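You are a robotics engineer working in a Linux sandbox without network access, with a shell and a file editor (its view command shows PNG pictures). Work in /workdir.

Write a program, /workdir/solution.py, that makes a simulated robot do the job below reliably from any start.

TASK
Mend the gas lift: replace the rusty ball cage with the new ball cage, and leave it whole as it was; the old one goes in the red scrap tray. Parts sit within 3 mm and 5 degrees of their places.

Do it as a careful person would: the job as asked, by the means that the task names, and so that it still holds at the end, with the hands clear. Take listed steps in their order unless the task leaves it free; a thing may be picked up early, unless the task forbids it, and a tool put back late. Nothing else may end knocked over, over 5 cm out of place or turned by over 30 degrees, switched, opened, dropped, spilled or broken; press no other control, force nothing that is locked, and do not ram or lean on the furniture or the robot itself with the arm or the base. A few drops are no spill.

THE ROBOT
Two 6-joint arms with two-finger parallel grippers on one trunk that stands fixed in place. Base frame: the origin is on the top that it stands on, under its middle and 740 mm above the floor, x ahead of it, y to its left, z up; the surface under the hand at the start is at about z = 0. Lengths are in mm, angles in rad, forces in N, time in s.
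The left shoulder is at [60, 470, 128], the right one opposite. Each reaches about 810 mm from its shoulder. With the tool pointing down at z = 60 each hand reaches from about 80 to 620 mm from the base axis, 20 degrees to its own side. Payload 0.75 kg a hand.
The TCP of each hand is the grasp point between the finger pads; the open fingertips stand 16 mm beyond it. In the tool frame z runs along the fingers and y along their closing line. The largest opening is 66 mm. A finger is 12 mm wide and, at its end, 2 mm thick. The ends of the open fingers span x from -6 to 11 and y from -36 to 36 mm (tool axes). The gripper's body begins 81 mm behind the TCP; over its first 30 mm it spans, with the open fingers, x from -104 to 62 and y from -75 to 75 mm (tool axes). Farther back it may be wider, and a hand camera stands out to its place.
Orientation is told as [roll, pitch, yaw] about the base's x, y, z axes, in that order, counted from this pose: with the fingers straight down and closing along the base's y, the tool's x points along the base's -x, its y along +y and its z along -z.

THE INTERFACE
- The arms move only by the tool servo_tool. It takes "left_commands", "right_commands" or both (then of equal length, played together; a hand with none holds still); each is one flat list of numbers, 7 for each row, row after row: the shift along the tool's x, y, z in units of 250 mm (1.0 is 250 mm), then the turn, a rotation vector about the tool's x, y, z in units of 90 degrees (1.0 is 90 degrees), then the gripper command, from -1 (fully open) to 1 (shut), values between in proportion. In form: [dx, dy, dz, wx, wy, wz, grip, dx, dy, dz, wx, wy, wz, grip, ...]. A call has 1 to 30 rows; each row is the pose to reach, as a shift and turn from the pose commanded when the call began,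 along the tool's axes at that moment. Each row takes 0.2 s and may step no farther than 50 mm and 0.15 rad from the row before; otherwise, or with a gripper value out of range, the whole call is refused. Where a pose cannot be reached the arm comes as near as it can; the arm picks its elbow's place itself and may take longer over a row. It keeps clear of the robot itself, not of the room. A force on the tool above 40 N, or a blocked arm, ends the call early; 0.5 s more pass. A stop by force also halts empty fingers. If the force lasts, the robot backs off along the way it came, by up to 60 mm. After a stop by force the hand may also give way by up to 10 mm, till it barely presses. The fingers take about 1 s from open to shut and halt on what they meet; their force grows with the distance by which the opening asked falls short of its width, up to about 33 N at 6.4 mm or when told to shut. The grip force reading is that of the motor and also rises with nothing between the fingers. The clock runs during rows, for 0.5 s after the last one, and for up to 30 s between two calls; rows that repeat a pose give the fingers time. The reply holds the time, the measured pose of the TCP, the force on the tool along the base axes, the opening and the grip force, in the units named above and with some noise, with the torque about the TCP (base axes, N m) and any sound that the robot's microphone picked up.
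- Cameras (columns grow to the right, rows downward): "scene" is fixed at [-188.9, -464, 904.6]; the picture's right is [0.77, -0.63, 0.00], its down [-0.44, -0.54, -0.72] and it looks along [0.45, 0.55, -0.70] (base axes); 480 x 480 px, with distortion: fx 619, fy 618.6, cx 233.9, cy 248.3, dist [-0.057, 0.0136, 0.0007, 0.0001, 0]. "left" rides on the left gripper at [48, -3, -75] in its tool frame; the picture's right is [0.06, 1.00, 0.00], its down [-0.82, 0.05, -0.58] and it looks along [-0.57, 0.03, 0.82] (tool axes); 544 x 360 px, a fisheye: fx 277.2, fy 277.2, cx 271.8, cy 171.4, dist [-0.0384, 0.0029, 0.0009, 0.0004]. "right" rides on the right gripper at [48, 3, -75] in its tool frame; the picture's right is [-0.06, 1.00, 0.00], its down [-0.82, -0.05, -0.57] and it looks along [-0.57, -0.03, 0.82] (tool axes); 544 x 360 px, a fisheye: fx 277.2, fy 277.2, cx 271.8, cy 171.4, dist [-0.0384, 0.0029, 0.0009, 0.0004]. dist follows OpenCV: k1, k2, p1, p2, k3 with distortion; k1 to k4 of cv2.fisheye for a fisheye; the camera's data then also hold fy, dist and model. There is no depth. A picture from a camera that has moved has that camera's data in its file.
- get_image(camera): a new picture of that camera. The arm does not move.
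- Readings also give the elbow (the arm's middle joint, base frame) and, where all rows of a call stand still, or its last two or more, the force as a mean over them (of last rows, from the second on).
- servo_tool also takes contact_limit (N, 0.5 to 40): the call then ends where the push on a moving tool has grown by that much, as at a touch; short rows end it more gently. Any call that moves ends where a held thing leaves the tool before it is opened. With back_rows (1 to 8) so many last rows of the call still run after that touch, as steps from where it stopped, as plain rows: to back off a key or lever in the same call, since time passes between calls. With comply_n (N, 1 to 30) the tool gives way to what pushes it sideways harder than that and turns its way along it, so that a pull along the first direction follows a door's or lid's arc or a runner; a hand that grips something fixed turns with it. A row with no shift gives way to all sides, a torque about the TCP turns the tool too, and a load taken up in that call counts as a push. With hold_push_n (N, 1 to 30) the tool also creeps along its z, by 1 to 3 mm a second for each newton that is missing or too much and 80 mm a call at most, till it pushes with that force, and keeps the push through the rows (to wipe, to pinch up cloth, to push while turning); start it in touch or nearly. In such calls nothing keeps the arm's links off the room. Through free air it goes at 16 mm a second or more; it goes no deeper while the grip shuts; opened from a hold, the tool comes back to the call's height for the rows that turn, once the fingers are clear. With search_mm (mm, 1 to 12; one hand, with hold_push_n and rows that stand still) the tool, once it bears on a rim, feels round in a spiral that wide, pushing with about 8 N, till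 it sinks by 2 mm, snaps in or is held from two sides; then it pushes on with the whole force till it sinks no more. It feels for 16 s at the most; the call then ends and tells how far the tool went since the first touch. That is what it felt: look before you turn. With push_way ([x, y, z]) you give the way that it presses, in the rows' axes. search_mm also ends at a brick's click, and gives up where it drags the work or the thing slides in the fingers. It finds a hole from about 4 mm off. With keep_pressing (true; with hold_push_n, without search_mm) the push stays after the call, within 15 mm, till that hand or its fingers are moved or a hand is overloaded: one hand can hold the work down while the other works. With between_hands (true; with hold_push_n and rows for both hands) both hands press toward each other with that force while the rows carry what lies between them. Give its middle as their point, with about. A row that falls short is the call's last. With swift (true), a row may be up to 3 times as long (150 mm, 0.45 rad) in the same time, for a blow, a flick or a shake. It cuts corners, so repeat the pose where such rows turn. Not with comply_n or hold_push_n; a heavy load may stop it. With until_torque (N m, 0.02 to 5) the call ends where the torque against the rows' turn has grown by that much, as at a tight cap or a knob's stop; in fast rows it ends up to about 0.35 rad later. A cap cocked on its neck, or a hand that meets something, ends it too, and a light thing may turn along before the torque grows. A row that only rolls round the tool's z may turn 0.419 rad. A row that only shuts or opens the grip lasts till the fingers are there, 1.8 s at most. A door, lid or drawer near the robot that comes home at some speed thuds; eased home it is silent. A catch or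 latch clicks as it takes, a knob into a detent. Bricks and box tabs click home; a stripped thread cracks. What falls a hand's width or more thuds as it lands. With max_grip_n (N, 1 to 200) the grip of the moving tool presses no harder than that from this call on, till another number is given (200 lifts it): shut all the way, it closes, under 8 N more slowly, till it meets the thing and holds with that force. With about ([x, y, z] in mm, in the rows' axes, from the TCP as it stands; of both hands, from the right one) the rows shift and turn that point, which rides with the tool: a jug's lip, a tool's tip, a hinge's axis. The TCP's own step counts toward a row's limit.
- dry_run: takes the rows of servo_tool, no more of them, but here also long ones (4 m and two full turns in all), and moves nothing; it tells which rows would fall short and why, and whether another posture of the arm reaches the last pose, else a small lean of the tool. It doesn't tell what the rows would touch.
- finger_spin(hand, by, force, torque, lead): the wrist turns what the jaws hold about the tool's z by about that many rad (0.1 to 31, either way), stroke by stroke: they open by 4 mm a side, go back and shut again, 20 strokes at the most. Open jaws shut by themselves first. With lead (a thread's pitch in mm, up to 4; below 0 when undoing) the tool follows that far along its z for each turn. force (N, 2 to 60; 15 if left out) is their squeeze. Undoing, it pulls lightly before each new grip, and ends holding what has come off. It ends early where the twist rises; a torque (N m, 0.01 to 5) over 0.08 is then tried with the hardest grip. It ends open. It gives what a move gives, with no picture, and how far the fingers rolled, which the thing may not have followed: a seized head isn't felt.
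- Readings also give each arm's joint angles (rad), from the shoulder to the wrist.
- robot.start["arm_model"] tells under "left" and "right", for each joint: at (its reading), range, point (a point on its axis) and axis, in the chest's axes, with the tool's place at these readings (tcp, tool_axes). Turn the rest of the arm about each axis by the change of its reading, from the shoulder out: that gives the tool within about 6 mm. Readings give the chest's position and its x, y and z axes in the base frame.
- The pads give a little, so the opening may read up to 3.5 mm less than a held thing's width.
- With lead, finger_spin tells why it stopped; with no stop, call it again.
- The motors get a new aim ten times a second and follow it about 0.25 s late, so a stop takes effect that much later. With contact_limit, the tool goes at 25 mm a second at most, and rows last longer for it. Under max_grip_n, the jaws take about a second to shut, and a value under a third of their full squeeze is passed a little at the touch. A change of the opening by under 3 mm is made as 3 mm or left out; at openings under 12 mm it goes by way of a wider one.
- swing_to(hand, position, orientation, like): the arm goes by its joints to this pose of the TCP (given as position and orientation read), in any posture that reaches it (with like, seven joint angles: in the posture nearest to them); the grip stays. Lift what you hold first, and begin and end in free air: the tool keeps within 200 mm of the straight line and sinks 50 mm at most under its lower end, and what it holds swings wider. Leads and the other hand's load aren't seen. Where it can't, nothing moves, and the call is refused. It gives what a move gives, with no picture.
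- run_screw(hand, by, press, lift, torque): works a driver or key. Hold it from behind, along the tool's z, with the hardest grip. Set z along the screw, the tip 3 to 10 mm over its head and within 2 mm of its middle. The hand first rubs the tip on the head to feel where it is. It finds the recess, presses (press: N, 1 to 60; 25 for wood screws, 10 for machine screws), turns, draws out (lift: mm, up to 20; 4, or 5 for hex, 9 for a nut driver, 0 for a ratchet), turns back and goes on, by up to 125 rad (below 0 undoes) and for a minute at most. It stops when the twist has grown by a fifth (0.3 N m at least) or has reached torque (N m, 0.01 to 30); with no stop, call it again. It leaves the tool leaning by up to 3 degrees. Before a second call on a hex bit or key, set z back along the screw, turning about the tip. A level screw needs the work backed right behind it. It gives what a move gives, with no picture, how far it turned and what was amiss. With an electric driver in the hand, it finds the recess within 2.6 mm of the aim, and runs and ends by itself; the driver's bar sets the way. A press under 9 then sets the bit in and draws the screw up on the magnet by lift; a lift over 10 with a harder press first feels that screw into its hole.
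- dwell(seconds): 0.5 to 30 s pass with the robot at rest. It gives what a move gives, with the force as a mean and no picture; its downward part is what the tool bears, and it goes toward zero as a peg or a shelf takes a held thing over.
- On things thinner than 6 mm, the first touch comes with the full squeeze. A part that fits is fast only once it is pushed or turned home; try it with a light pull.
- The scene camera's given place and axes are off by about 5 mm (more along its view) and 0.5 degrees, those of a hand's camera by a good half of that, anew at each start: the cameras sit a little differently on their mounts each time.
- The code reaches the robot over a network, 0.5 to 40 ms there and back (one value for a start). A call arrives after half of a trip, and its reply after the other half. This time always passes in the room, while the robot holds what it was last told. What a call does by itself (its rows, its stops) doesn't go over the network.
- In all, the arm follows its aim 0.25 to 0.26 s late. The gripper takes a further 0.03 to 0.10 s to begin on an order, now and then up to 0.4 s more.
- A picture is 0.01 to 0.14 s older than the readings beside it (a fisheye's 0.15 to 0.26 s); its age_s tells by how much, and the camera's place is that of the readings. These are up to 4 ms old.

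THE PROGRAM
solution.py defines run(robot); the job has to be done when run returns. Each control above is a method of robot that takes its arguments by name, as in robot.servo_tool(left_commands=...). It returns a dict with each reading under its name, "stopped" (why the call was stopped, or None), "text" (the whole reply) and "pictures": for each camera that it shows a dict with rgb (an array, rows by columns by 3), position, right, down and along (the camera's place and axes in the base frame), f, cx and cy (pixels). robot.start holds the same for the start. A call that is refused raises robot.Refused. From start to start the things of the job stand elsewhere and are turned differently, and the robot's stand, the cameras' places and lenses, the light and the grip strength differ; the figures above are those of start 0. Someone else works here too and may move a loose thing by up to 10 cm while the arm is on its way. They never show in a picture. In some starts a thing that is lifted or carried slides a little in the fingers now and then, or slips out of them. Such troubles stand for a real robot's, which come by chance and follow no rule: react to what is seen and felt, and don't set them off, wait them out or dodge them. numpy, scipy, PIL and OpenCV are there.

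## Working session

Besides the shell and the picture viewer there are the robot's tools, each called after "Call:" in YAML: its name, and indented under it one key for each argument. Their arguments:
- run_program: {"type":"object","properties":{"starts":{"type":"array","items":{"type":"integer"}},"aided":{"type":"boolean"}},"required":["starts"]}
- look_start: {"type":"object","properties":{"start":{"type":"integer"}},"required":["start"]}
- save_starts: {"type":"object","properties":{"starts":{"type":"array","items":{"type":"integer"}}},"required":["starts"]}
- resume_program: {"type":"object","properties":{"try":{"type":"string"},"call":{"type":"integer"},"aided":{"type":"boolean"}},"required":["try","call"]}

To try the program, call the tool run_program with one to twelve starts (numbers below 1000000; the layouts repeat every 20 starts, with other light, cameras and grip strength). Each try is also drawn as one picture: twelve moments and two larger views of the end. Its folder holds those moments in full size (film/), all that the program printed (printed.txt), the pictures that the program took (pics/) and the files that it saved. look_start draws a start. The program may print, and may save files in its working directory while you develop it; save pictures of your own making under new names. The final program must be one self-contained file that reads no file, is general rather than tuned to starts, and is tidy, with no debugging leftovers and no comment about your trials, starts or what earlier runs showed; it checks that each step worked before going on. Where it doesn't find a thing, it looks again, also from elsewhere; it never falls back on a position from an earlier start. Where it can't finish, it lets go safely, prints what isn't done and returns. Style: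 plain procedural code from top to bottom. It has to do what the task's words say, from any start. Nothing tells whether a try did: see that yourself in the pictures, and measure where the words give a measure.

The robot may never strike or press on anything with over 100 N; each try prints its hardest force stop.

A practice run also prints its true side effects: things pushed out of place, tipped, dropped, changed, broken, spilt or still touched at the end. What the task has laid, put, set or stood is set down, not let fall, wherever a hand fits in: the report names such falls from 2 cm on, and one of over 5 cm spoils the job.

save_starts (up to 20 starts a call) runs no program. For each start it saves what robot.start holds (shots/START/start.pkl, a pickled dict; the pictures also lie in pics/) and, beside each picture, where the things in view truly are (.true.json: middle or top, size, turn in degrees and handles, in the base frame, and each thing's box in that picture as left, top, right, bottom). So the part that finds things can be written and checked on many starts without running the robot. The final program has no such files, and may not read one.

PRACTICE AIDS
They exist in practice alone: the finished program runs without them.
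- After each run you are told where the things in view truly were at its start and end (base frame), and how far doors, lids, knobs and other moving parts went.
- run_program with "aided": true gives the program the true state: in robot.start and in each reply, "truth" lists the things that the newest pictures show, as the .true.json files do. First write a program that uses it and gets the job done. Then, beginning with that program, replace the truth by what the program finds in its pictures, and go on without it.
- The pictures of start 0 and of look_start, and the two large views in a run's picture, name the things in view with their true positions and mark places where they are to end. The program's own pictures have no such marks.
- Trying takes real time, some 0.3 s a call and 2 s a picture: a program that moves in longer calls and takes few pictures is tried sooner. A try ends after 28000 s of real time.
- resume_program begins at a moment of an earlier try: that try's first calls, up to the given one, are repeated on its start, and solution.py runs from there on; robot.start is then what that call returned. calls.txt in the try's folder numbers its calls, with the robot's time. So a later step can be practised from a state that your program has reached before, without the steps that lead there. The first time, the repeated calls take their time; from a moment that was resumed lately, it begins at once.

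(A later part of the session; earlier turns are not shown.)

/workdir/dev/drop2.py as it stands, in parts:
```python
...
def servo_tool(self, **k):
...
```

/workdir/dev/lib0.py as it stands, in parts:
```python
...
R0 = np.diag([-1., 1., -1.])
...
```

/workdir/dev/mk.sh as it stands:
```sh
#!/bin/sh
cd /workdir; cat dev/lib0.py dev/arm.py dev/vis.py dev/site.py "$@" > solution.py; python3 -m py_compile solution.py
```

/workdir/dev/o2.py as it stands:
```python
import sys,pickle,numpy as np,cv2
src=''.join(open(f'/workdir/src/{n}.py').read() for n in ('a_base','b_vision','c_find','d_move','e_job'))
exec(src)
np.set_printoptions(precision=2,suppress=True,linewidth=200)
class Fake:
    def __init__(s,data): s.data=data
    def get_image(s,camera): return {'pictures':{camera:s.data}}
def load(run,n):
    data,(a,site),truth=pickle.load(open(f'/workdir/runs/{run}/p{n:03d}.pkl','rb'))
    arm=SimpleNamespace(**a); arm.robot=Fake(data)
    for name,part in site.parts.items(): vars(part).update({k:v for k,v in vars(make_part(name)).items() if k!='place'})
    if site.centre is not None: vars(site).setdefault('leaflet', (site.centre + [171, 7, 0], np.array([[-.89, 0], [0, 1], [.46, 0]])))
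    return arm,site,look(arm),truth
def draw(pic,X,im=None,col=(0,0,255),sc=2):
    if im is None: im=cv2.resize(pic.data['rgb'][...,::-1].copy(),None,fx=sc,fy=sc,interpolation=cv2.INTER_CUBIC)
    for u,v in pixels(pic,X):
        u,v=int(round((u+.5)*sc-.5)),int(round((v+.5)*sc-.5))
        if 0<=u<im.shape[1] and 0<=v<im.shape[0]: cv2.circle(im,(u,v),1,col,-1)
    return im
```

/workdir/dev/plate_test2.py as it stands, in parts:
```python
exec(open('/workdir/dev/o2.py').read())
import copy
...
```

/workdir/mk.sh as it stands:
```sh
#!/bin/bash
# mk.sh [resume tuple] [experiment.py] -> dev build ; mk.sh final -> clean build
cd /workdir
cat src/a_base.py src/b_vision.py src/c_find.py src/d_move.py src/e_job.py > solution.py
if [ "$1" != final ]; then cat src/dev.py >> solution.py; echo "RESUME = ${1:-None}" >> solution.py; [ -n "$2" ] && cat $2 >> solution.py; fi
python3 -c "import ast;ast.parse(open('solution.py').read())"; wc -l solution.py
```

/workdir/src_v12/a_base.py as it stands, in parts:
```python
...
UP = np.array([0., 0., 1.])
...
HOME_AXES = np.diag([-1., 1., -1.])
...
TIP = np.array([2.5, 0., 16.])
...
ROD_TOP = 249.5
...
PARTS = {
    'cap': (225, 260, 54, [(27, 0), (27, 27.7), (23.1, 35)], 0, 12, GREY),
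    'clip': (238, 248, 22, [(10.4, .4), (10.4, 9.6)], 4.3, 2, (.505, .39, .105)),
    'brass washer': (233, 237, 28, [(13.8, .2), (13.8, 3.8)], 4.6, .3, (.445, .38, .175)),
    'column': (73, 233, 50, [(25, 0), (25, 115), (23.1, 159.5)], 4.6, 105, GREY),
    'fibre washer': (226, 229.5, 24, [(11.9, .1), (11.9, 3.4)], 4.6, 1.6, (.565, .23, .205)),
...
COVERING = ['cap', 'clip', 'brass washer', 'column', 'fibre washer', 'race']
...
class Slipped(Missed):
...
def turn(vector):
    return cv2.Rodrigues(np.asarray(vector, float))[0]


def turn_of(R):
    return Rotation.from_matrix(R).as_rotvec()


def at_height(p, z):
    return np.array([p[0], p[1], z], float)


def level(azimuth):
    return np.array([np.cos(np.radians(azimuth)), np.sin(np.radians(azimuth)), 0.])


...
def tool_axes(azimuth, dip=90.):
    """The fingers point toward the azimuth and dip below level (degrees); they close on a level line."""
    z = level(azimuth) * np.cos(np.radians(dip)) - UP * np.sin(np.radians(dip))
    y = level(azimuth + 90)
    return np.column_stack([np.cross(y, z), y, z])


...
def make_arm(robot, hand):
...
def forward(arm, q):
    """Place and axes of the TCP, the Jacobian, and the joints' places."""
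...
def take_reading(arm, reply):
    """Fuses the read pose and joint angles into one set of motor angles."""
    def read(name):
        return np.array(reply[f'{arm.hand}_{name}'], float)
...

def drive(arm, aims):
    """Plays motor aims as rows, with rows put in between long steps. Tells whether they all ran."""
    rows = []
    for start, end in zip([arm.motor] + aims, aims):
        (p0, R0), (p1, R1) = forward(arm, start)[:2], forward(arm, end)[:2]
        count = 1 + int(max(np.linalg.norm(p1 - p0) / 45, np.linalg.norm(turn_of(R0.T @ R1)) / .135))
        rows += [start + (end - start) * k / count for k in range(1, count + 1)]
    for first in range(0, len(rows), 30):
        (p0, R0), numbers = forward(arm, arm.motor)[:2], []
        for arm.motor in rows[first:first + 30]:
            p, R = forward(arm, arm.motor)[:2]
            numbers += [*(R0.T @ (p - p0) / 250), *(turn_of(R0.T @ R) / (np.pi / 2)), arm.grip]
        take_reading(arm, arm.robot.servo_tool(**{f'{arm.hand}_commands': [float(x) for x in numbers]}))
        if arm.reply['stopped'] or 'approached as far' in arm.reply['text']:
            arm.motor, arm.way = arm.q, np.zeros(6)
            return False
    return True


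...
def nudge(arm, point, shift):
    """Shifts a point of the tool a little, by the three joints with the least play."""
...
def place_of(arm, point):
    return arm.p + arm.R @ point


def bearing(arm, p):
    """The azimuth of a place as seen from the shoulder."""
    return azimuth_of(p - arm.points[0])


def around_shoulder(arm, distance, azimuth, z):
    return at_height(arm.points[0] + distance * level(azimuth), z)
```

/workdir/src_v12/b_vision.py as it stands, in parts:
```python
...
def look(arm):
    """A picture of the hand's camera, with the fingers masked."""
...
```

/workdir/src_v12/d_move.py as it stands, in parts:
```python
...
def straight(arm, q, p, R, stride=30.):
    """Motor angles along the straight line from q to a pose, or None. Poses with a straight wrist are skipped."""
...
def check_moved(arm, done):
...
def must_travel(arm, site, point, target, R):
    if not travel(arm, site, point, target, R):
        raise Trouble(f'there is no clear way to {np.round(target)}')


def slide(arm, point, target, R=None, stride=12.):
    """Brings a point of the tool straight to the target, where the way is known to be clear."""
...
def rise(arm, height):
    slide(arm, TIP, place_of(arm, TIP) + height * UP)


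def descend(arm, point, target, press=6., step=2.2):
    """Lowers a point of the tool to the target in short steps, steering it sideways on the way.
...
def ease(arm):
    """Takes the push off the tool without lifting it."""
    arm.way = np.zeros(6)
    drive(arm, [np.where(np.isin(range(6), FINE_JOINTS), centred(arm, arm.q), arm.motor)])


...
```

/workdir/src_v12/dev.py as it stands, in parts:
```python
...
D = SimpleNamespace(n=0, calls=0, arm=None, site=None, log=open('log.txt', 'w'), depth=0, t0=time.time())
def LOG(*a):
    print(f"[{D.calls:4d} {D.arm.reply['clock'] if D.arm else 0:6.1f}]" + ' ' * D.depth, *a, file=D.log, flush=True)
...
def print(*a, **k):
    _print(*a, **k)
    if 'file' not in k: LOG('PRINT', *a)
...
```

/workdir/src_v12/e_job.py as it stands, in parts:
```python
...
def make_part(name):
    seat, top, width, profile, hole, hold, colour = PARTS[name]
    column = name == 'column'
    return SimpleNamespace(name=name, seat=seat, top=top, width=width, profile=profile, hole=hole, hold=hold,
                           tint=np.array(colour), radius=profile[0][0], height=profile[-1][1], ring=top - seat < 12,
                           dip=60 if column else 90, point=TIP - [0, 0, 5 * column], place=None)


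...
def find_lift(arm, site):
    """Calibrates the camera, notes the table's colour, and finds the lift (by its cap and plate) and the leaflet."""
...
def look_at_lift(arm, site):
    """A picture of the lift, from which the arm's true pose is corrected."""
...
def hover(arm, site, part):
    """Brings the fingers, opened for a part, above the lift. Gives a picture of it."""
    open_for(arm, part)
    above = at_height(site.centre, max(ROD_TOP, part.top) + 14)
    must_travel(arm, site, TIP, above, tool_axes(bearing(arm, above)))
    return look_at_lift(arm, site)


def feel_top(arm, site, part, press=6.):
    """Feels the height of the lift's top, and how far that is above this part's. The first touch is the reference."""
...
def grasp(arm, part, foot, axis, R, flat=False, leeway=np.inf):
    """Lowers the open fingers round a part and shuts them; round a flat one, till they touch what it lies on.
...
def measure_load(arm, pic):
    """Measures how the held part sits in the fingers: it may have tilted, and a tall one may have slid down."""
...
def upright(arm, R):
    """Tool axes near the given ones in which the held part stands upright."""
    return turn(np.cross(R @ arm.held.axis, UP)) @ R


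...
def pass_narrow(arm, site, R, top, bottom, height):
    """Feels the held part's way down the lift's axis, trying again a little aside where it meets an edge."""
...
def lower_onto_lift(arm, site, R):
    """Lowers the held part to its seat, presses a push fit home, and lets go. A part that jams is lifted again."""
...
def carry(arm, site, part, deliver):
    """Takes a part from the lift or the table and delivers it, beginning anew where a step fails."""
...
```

View /workdir/v/out.png

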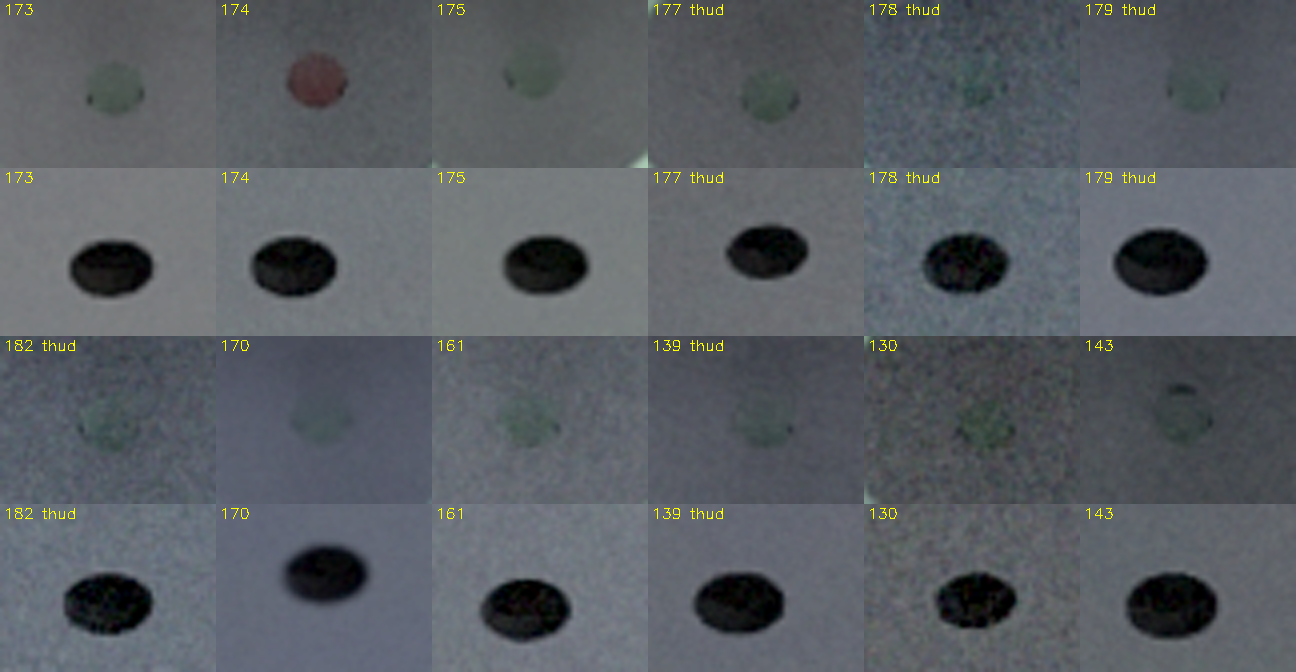

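```bash
cd /workdir && cat > dev/x4.py <<'EOF'
def experiment(arm, site):
    robot, part = arm.robot, arm.held
    def say(tag):
        r = robot.get_image(camera='scene'); r2 = robot.get_image(camera='right')
        print(tag, D.calls, [l for l in arm.reply['text'].split('\n') if 'heard' in l], [(t['name'], t['centre'], t['tilt']) for t in r['truth'] + r2['truth'] if 'fibre' in t['name'] or 'outer' in t['name']])
    spot = around_shoulder(arm, 420, 10, 60); R = tool_axes(10, 60)
    must_travel(arm, site, part.foot, spot, R); say('there')
    p = place_of(arm, part.point)
    for tag, Q in (('dip90', tool_axes(10, 95)), ('dip30', tool_axes(10, 25)), ('left', turn(.6 * level(10)) @ R), ('right', turn(-.6 * level(10)) @ R), ('back', R)):
        try: slide(arm, part.point, p, Q, 30)
        except Trouble as t: print(t)
        say(tag)
    for way in ([0, 30, 0], [25, 0, 0], [0, 0, 25]):
        rows = []
        for s in (1, -1, 1, -1, 1, -1, 0, 0): rows += [*(np.array(way) * s / 250), 0, 0, 0, 1]
        arm.reply = robot.servo_tool(right_commands=[float(x) for x in rows], swift=True); say(f'shake {way}')
EOF
./mk.sh "('055_start177',142,0,0)" dev/x4.py
```

```text
1460 solution.py
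```

Call:
resume_program:
  try: "055_start177"
  call: 142
  aided: true

```text
start 177: the program crashed; ended at 172 s after 10 calls; force stops 0; side effects: lift column is still touched; picture: runs/057_start177/film.png
truly, at the start (base frame, mm): new ball cage middle [167.0, 83.0, 22.0], turned -90.0 degrees; outer column middle [287.0, -87.0, 153.0], turned -90.0 degrees; column end cap middle [287.0, -86.0, 243.0], turned -90.0 degrees; red scrap tray top [288.0, 117.0, 4.0], turned -85.0 degrees; arm pad middle [342.0, 449.0, 37.0], turned -90.0 degrees; pad plate middle [420.0, 449.0, 21.0], turned -90.0 degrees; armrest leaflet middle [566.0, 604.0, 133.0], turned -90.0 degrees; armrest column middle [367.0, 835.0, 105.0], turned -90.0 degrees
truly, at the end (base frame, mm): rubber bumper middle [287.0, -87.0, 206.0], turned -90.0 degrees; new ball cage middle [167.0, 83.0, 22.0], turned -90.0 degrees; bearing race middle [287.0, -86.0, 224.0], turned -90.0 degrees; outer column middle [486.0, -374.0, 150.0], turned -130.0 degrees; brass washer middle [271.0, -326.0, 2.0], turned -127.0 degrees; red scrap tray top [288.0, 117.0, 4.0], turned -85.0 degrees; arm pad middle [342.0, 449.0, 37.0], turned -90.0 degrees; pad plate middle [420.0, 449.0, 21.0], turned -90.0 degrees; armrest leaflet middle [566.0, 604.0, 133.0], turned -90.0 degrees; armrest column middle [367.0, 835.0, 105.0], turned -90.0 degrees
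there 145 [] [('outer column', [474.0, -381.0, 146.0], 2), ('outer column', [474.0, -381.0, 146.0], 2)]
dip90 148 [] [('outer column', [459.0, -382.0, 148.0], 33), ('outer column', [459.0, -382.0, 148.0], 33)]
dip30 151 [] [('outer column', [486.0, -373.0, 150.0], 36), ('outer column', [486.0, -374.0, 150.0], 36)]
Traceback (most recent call last):
  File "solution.py", line 1439, in run
    if 'experiment' in globals(): return experiment(arm, site)
                                         ~~~~~~~~~~^^^^^^^^^^^
  File "solution.py", line 1454, in experiment
    try: slide(arm, part.point, p, Q, 30)
         ~~~~~^^^^^^^^^^^^^^^^^^^^^^^^^^^
  File "solution.py", line 1383, in g
    r = f(*a, **k)
  File "solution.py", line 728, in slide
    check_moved(arm, follow(arm, path))
                     ~~~~~~^^^^^^^^^^^
  File "solution.py", line 1383, in g
    r = f(*a, **k)
  File "solution.py", line 224, in follow
    if not drive(arm, [first, *aims, aims[-1], last]):
           ~~~~~^^^^^^^^^^^^^^^^^^^^^^^^^^^^^^^^^^^^^
  File "solution.py", line 1383, in g
    r = f(*a, **k)
  File "solution.py", line 205, in drive
    take_reading(arm, arm.robot.servo_tool(**{f'{arm.hand}_commands': [float(x) for x in numbers]}))
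                      ~~~~~~~~~~~~~~~~~~~~^^^^^^^^^^^^^^^^^^^^^^^^^^^^^^^^^^^^^^^^^^^^^^^^^^^^^^^^^
  File "solution.py", line 1367, in call
    r = getattr(self.robot, name)(**k); D.calls += 1
Refused: row 2 steps farther than a row can; nothing moved
```

```bash
cd /workdir && python3 - <<'EOF'
s=open('src/a_base.py').read()
old=s[s.index('def drive(arm, aims):'):s.index("    for first in range(0, len(rows), 30):")]
new='''def short_steps(arm, start, end):
    """Motor angles that lead from start to end in steps that a row can take."""
    (p0, R0), (p1, R1) = forward(arm, start)[:2], forward(arm, end)[:2]
    if np.linalg.norm(p1 - p0) < 45 and np.linalg.norm(turn_of(R0.T @ R1)) < .135:
        return [end]
    return short_steps(arm, start, (start + end) / 2) + short_steps(arm, (start + end) / 2, end)


def drive(arm, aims):
    """Plays motor aims as rows. Tells whether they all ran."""
    rows = [row for start, end in zip([arm.motor] + aims, aims) for row in short_steps(arm, start, end)]
'''
open('src/a_base.py','w').write(s.replace(old,new))
s=open('dev/x4.py').read()
a=s.index("    for tag, Q in"); b=s.index("    for way in")
s=s[:a]+s[b:]+'''    slide(arm, part.foot, at_height(spot, 14), upright(arm, R))
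    for k in range(3):
        rows = []
        for z in (-16 - 2 * k, -16 - 2 * k, 0, 0): rows += [*(arm.R.T @ UP * z / 250), 0, 0, 0, 1]
        arm.reply = robot.servo_tool(right_commands=[float(x) for x in rows]); say('tap'); print(arm.reply['stopped'], arm.reply['right_position'])
    take_reading(arm, arm.reply); arm.motor = arm.q
    rise(arm, 60); say('up')
'''
open('dev/x4.py','w').write(s)
EOF
./mk.sh "('055_start177',142,0,0)" dev/x4.py
```

```text
1467 solution.py
```

Call:
resume_program:
  try: "055_start177"
  call: 142
  aided: true

```text
start 177: the program ran to its end; ended at 180 s after 25 calls; force stops 0; side effects: lift column is still touched; picture: runs/058_start177/film.png
truly, at the start (base frame, mm): new ball cage middle [167.0, 83.0, 22.0], turned -90.0 degrees; outer column middle [287.0, -87.0, 153.0], turned -90.0 degrees; column end cap middle [287.0, -86.0, 243.0], turned -90.0 degrees; red scrap tray top [288.0, 117.0, 4.0], turned -85.0 degrees; arm pad middle [342.0, 449.0, 37.0], turned -90.0 degrees; pad plate middle [420.0, 449.0, 21.0], turned -90.0 degrees; armrest leaflet middle [566.0, 604.0, 133.0], turned -90.0 degrees; armrest column middle [367.0, 835.0, 105.0], turned -90.0 degrees
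truly, at the end (base frame, mm): rubber bumper middle [287.0, -87.0, 206.0], turned -90.0 degrees; new ball cage middle [167.0, 83.0, 22.0], turned -90.0 degrees; bearing race middle [287.0, -86.0, 224.0], turned -90.0 degrees; outer column middle [470.0, -381.0, 161.0], turned -137.0 degrees; brass washer middle [271.0, -326.0, 2.0], turned -127.0 degrees; retaining clip middle [298.0, -382.0, 5.0], turned -135.0 degrees; red scrap tray top [288.0, 117.0, 4.0], turned -85.0 degrees; arm pad middle [342.0, 449.0, 37.0], turned -90.0 degrees; pad plate middle [420.0, 449.0, 21.0], turned -90.0 degrees; armrest leaflet middle [566.0, 604.0, 133.0], turned -90.0 degrees; armrest column middle [367.0, 835.0, 105.0], turned -90.0 degrees
there 145 [] [('outer column', [474.0, -381.0, 147.0], 2), ('outer column', [474.0, -381.0, 147.0], 2)]
shake [0, 30, 0] 148 [] [('outer column', [473.0, -384.0, 144.0], 1), ('outer column', [473.0, -384.0, 144.0], 1)]
shake [25, 0, 0] 151 [] [('outer column', [475.0, -382.0, 140.0], 1), ('outer column', [475.0, -382.0, 140.0], 1)]
shake [0, 0, 25] 154 [] [('outer column', [473.0, -383.0, 147.0], 2), ('outer column', [473.0, -383.0, 147.0], 2)]
tap 158 [] [('outer column', [470.0, -383.0, 89.0], 1), ('outer column', [470.0, -383.0, 89.0], 1)]
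None [466.2, -391.2, 124.5]
tap 161 [] [('outer column', [469.0, -381.0, 87.0], 1), ('outer column', [469.0, -381.0, 87.0], 1)]
None [465.9, -389.4, 122.2]
tap 164 [] [('outer column', [469.0, -381.0, 86.0], 1), ('outer column', [469.0, -381.0, 86.0], 1)]
None [465.3, -389.5, 121.6]
up 167 [] [('outer column', [470.0, -381.0, 160.0], 3), ('outer column', [470.0, -381.0, 161.0], 3)]
```

```bash
cd /workdir && cat > dev/x5.py <<'EOF'
def experiment(arm, site):
    robot, part = arm.robot, arm.held
    rpy = lambda R: [float(x) for x in Rotation.from_matrix(R @ HOME_AXES).as_euler('xyz')]
    az = 60
    P = around_shoulder(arm, 400, az, 440); R = tool_axes(az, -28)
    slide(arm, part.point, at_height(place_of(arm, part.point), 400))
    r = robot.swing_to(hand='right', position=[float(x) for x in P], orientation=rpy(R)); print(r['text'][:300])
    def col():
        r = robot.get_image(camera='left'); r2 = robot.get_image(camera='right')
        return [t for t in r['truth'] + r2['truth'] if 'fibre' in t['name'] or 'outer' in t['name']]
    c = col(); print(c); C = np.array(c[0]['centre'])
    RL = tool_axes(az + 180, -15)
    for dy, dz in ((0, 0), (15, 0), (-15, 0), (0, 15), (0, -15)):
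        eye = C + 240 * level(az) + dy * level(az + 90) + dz * UP
        robot.swing_to(hand='left', position=[float(x) for x in eye - RL @ [48, -3, -75]], orientation=rpy(RL))
        print(dy, dz, col())
EOF
./mk.sh "('055_start177',142,0,0)" dev/x5.py
```

```text
1464 solution.py
```

Call:
resume_program:
  try: "055_start177"
  call: 142
  aided: true

```text
start 177: the program crashed; ended at 162 s after 2 calls; force stops 0; side effects: lift column is still touched; picture: runs/059_start177/film.png
truly, at the start (base frame, mm): new ball cage middle [167.0, 83.0, 22.0], turned -90.0 degrees; outer column middle [287.0, -87.0, 153.0], turned -90.0 degrees; column end cap middle [287.0, -86.0, 243.0], turned -90.0 degrees; red scrap tray top [288.0, 117.0, 4.0], turned -85.0 degrees; arm pad middle [342.0, 449.0, 37.0], turned -90.0 degrees; pad plate middle [420.0, 449.0, 21.0], turned -90.0 degrees; armrest leaflet middle [566.0, 604.0, 133.0], turned -90.0 degrees; armrest column middle [367.0, 835.0, 105.0], turned -90.0 degrees
truly, at the end (base frame, mm): rubber bumper middle [287.0, -87.0, 206.0], turned -90.0 degrees; bearing race middle [287.0, -87.0, 214.0], turned -90.0 degrees; new ball cage middle [167.0, 83.0, 22.0], turned -90.0 degrees; bearing race middle [287.0, -86.0, 224.0], turned -90.0 degrees; outer column middle [281.0, -85.0, 373.0], turned -89.0 degrees; brass washer middle [271.0, -326.0, 2.0], turned -127.0 degrees; column end cap middle [309.0, -459.0, 18.0], turned -148.0 degrees; red scrap tray top [288.0, 117.0, 4.0], turned -85.0 degrees; arm pad middle [342.0, 449.0, 37.0], turned -90.0 degrees; pad plate middle [420.0, 449.0, 21.0], turned -90.0 degrees; armrest leaflet middle [566.0, 604.0, 133.0], turned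 -90.0 degrees; gas lift leaflet middle [509.0, 103.0, 133.0], turned -103.0 degrees; armrest column middle [367.0, 835.0, 105.0], turned -90.0 degrees
Traceback (most recent call last):
  File "solution.py", line 1443, in run
    if 'experiment' in globals(): return experiment(arm, site)
                                         ~~~~~~~~~~^^^^^^^^^^^
  File "solution.py", line 1455, in experiment
    r = robot.swing_to(hand='right', position=[float(x) for x in P], orientation=rpy(R)); print(r['text'][:300])
  File "solution.py", line 1371, in call
    r = getattr(self.robot, name)(**k); D.calls += 1
Refused: it found no way there; nothing moved
```

```bash
cd /workdir && python3 - <<'EOF'
s=open('dev/x5.py').read()
s=s.replace("    r = robot.swing_to(hand='right', position=[float(x) for x in P], orientation=rpy(R)); print(r['text'][:300])\n","    slide(arm, part.point, P, tool_axes(az, 40), 30); slide(arm, part.point, P, R, 30)\n").replace("around_shoulder(arm, 400, az, 440)","around_shoulder(arm, 450, az, 430)")
s=s.replace("        robot.swing_to(hand='left', position=[float(x) for x in eye - RL @ [48, -3, -75]], orientation=rpy(RL))\n","""        try: robot.swing_to(hand='left', position=[float(x) for x in eye - RL @ [48, -3, -75]], orientation=rpy(RL))
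        except robot.Refused as e: print(e)
""")
open('dev/x5.py','w').write(s)
exec(open('dev/o2.py').read())
arm,site,pic,t=load('055_start177',12)
P=around_shoulder(arm,450,60,430); print(arm.limits)
q=arm.q
for d in (40,-28):
    R=tool_axes(60,d); path=straight(arm,q,P-R@arm.held.point,R); print(d,None if path is None else path[-1]); q=path[-1]
EOF
./mk.sh "('055_start177',142,0,0)" dev/x5.py
```

```text
[[-3.05  3.05]
 [-1.82  1.22]
 [ 0.03  3.11]
 [-3.05  3.05]
 [-1.83  2.2 ]
 [-3.05  3.05]]
40 [ 1.03 -0.13  1.22  0.11  1.18 -0.01]
-28 [ 1.03 -0.27  2.16  0.11 -0.81 -0.01]
1465 solution.py
```

Call:
resume_program:
  try: "055_start177"
  call: 142
  aided: true

```text
start 177: the program ran to its end; ended at 168 s after 20 calls; force stops 0; side effects: lift column is still touched; picture: runs/060_start177/film.png
truly, at the start (base frame, mm): new ball cage middle [167.0, 83.0, 22.0], turned -90.0 degrees; outer column middle [287.0, -87.0, 153.0], turned -90.0 degrees; column end cap middle [287.0, -86.0, 243.0], turned -90.0 degrees; red scrap tray top [288.0, 117.0, 4.0], turned -85.0 degrees; arm pad middle [342.0, 449.0, 37.0], turned -90.0 degrees; pad plate middle [420.0, 449.0, 21.0], turned -90.0 degrees; armrest leaflet middle [566.0, 604.0, 133.0], turned -90.0 degrees; armrest column middle [367.0, 835.0, 105.0], turned -90.0 degrees
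truly, at the end (base frame, mm): rubber bumper middle [287.0, -87.0, 206.0], turned -90.0 degrees; new ball cage middle [167.0, 83.0, 22.0], turned -90.0 degrees; bearing race middle [287.0, -86.0, 224.0], turned -90.0 degrees; fibre washer middle [356.0, 5.0, 2.0], turned -11.0 degrees; outer column middle [284.0, -61.0, 408.0], turned -73.0 degrees; brass washer middle [271.0, -326.0, 2.0], turned -127.0 degrees; retaining clip middle [298.0, -382.0, 5.0], turned -135.0 degrees; column end cap middle [309.0, -459.0, 18.0], turned -148.0 degrees; red scrap tray top [288.0, 117.0, 4.0], turned -85.0 degrees; arm pad middle [342.0, 449.0, 37.0], turned -90.0 degrees; pad plate middle [420.0, 449.0, 21.0], turned -90.0 degrees; armrest leaflet middle [566.0, 604.0, 133.0], turned -90.0 degrees; armrest column middle [367.0, 835.0, 105.0], turned -90.0 degrees
408.0], 'size': [50.0, 50.0, 160.0], 'yaw': -72.0, 'tilt': 22, 'foot_top_z': [321.0, 496.0]}]
it found no way there; nothing moved
15 0 [{'name': 'fibre washer', 'centre': [356.0, 5.0, 2.0], 'size': [24.0, 24.0, 4.0], 'yaw': -11.0, 'tilt': 180, 'foot_top_z': [0.0, 4.0]}, {'name': 'outer column', 'centre': [284.0, -60.0, 408.0], 'size': [50.0, 50.0, 160.0], 'yaw': -72.0, 'tilt': 22, 'foot_top_z': [321.0, 496.0]}, {'name': 'fibre washer', 'centre': [356.0, 5.0, 2.0], 'size': [24.0, 24.0, 4.0], 'yaw': -11.0, 'tilt': 180, 'foot_top_z': [0.0, 4.0]}, {'name': 'outer column', 'centre': [284.0, -60.0, 408.0], 'size': [50.0, 50.0, 160.0], 'yaw': -72.0, 'tilt': 22, 'foot_top_z': [321.0, 496.0]}]
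it found no way there; nothing moved
-15 0 [{'name': 'fibre washer', 'centre': [356.0, 5.0, 2.0], 'size': [24.0, 24.0, 4.0], 'yaw': -11.0, 'tilt': 180, 'foot_top_z': [0.0, 4.0]}, {'name': 'outer column', 'centre': [284.0, -60.0, 408.0], 'size': [50.0, 50.0, 160.0], 'yaw': -72.0, 'tilt': 22, 'foot_top_z': [321.0, 496.0]}, {'name': 'fibre washer', 'centre': [356.0, 5.0, 2.0], 'size': [24.0, 24.0, 4.0], 'yaw': -11.0, 'tilt': 180, 'foot_top_z': [0.0, 4.0]}, {'name': 'outer column', 'centre': [284.0, -60.0, 408.0], 'size': [50.0, 50.0, 160.0], 'yaw': -73.0, 'tilt': 22, 'foot_top_z': [321.0, 496.0]}]
it found no way there; nothing moved
0 15 [{'name': 'fibre washer', 'centre': [356.0, 5.0, 2.0], 'size': [24.0, 24.0, 4.0], 'yaw': -11.0, 'tilt': 180, 'foot_top_z': [0.0, 4.0]}, {'name': 'outer column', 'centre': [284.0, -60.0, 408.0], 'size': [50.0, 50.0, 160.0], 'yaw': -73.0, 'tilt': 22, 'foot_top_z': [321.0, 496.0]}, {'name': 'fibre washer', 'centre': [356.0, 5.0, 2.0], 'size': [24.0, 24.0, 4.0], 'yaw': -11.0, 'tilt': 180, 'foot_top_z': [0.0, 4.0]}, {'name': 'outer column', 'centre': [284.0, -61.0, 408.0], 'size': [50.0, 50.0, 160.0], 'yaw': -73.0, 'tilt': 22, 'foot_top_z': [321.0, 496.0]}]
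it found no way there; nothing moved
0 -15 [{'name': 'fibre washer', 'centre': [356.0, 5.0, 2.0], 'size': [24.0, 24.0, 4.0], 'yaw': -11.0, 'tilt': 180, 'foot_top_z': [0.0, 4.0]}, {'name': 'outer column', 'centre': [284.0, -61.0, 408.0], 'size': [50.0, 50.0, 160.0], 'yaw': -73.0, 'tilt': 22, 'foot_top_z': [321.0, 496.0]}, {'name': 'fibre washer', 'centre': [356.0, 5.0, 2.0], 'size': [24.0, 24.0, 4.0], 'yaw': -11.0, 'tilt': 180, 'foot_top_z': [0.0, 4.0]}, {'name': 'outer column', 'centre': [284.0, -61.0, 408.0], 'size': [50.0, 50.0, 160.0], 'yaw': -73.0, 'tilt': 22, 'foot_top_z': [321.0, 496.0]}]
```

```bash
cd /workdir && cat > dev/x6.py <<'EOF'
def take_column(arm, site):
    part = site.parts['column']
    hover(arm, site, part)
    height, excess = feel_top(arm, site, part)
    foot = at_height(site.centre, height - part.top + part.seat)
    R = tool_axes(bearing(arm, foot), part.dip)
    rise(arm, 30)
    slide(arm, part.point, at_height(foot, ROD_TOP + 20), R)
    grasp(arm, part, foot, UP, R)
    return part, R
def experiment(arm, site):
    part, R = take_column(arm, site)
    base = place_of(arm, part.foot)
    for H in (8, 30, 50, 70, 90, 110, 130, 150):
        slide(arm, part.foot, base + H * UP, R)
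        f = arm.force.copy(); m = place_of(arm, part.foot) - base
        ok = all(pass_narrow(arm, site, R, *n) for n in [(161, 143, 0)] * (H > 80) + [(102, 66, 105)]) if H > 20 else descend(arm, part.foot, base - 8 * UP, 7)
        print(H, 'top', m, 'F', f, ok, 'seat', place_of(arm, part.foot) - base)
        if place_of(arm, part.foot)[2] - base[2] > 8: break
EOF
./mk.sh "('055_start177',114,0,0)" dev/x6.py
```

```text
1467 solution.py
```

Call:
resume_program:
  try: "055_start177"
  call: 114
  aided: true

```text
start 177: the program ran to its end; ended at 313 s after 207 calls; force stops 0; side effects: lift column is still touched; picture: runs/061_start177/film.png
truly, at the start (base frame, mm): new ball cage middle [167.0, 83.0, 22.0], turned -90.0 degrees; outer column middle [287.0, -87.0, 153.0], turned -90.0 degrees; column end cap middle [287.0, -86.0, 243.0], turned -90.0 degrees; red scrap tray top [288.0, 117.0, 4.0], turned -85.0 degrees; arm pad middle [342.0, 449.0, 37.0], turned -90.0 degrees; pad plate middle [420.0, 449.0, 21.0], turned -90.0 degrees; armrest leaflet middle [566.0, 604.0, 133.0], turned -90.0 degrees; armrest column middle [367.0, 835.0, 105.0], turned -90.0 degrees
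truly, at the end (base frame, mm): new ball cage middle [167.0, 83.0, 22.0], turned -90.0 degrees; outer column middle [289.0, -87.0, 177.0], turned -79.0 degrees; brass washer middle [271.0, -326.0, 2.0], turned -127.0 degrees; retaining clip middle [298.0, -382.0, 5.0], turned -135.0 degrees; red scrap tray top [288.0, 117.0, 4.0], turned -85.0 degrees; arm pad middle [342.0, 449.0, 37.0], turned -90.0 degrees; scrap tray middle [288.0, 117.0, 14.0], turned -85.0 degrees; gas lift leaflet middle [509.0, 103.0, 133.0], turned -103.0 degrees; pad plate middle [420.0, 449.0, 21.0], turned -90.0 degrees; armrest leaflet middle [566.0, 604.0, 133.0], turned -90.0 degrees; armrest column middle [367.0, 835.0, 105.0], turned -90.0 degrees
8 top [-1.8 -2.8  6.6] F [-2.2 -3.4 -6.6] True seat [ 0.6  1.7 -0.1]
30 top [-0.3 -1.6 28.8] F [-3.2 -5.8 -9.4] True seat [2.0 3.2 0.0]
50 top [ 0.3 -2.0 48.9] F [-2.5 -4.9 -9.8] True seat [ 1.6  3.2 -0.2]
70 top [ 0.5 -1.0 70.4] F [-2.8 -4.1 -9.3] True seat [ 2.2  5.1 -0.2]
90 top [-0.4  0.1 92.2] F [-3.5 -7.1 -8.8] True seat [1.8 4.3 0.1]
110 top [ -0.7  -0.8 109.6] F [ -2.7  -4.7 -10.3] True seat [ 2.1  4.2 -0.1]
130 top [ -0.7  -3.3 128.0] F [-1.2 -3.9 -9.9] False seat [ 1.4  1.1 24.4]
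```

```bash
cd /workdir
cat > dev/x7.py <<'EOF'
def truth_col(arm):
    look(arm); return [(t['centre'], t['tilt']) for t in D.truth if t['name'] == 'outer column']
def lift_column(arm, site, part, R):
    point = part.foot + 33 * part.axis
    slide(arm, part.foot, at_height(place_of(arm, part.foot), 118), R)
    ease(arm)
    ref = place_of(arm, point); out = [truth_col(arm)]
    slide(arm, point, at_height(ref, 193), R)
    misses = []
    while place_of(arm, point)[2] < 243:
        miss = ref - place_of(arm, point); misses.append(miss[:2])
        check_moved(arm, nudge(arm, point, at_height(.7 * miss, 3.5)))
        if len(misses) == 4: out.append(truth_col(arm))
    LOG('MISSES', np.array(misses).T)
    slide(arm, part.foot, at_height(place_of(arm, part.foot), ROD_TOP + 14), R)
    return out, np.abs(misses[3:]).max(0)
def fresh(robot):
    arm = make_arm(robot, 'right')
    parts = {name: make_part(name) for name in PARTS}
    site = SimpleNamespace(parts=parts, stack=[parts[name] for name in ['rusty cage'] + COVERING[::-1]], centre=None, offset=arm.offset, touch=None)
    find_lift(arm, site)
    for name in COVERING[:3]: carry(arm, site, parts[name], park)
    part = parts['column']
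    for k in range(3):
        hover(arm, site, part)
        height, excess = feel_top(arm, site, part)
        foot = at_height(site.centre, height - part.top + part.seat); az = bearing(arm, foot)
        R = tool_axes(az, part.dip)
        rise(arm, 30)
        slide(arm, part.point, at_height(foot, ROD_TOP + 20), R)
        grasp(arm, part, foot, UP, R)
        out = lift_column(arm, site, part, R)
        site.stack.remove(part)
        measure_load(arm, look(arm))
        above = at_height(site.centre, ROD_TOP + 22)
        must_travel(arm, site, part.foot, above - 110 * (level(az) + level(az + 90)), R)
        pic = look_at_lift(arm, site)
        there = [(t['centre'][2], t['tilt']) for t in D.truth if t['name'] == 'fibre washer']
        print('LIFT', there, *out)
        if there != [(228, 0)] or k == 2: break
        measure_load(arm, pic)
        slide(arm, part.foot, above + 30 * UP, upright(arm, R))
        measure_load(arm, look(arm))
        lower_onto_lift(arm, site, upright(arm, R))
        if arm.held: break
        site.stack.append(part)
        slide(arm, TIP, at_height(place_of(arm, TIP), ROD_TOP + 14))
EOF
./mk.sh None dev/x7.py
```

```text
1495 solution.py
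```

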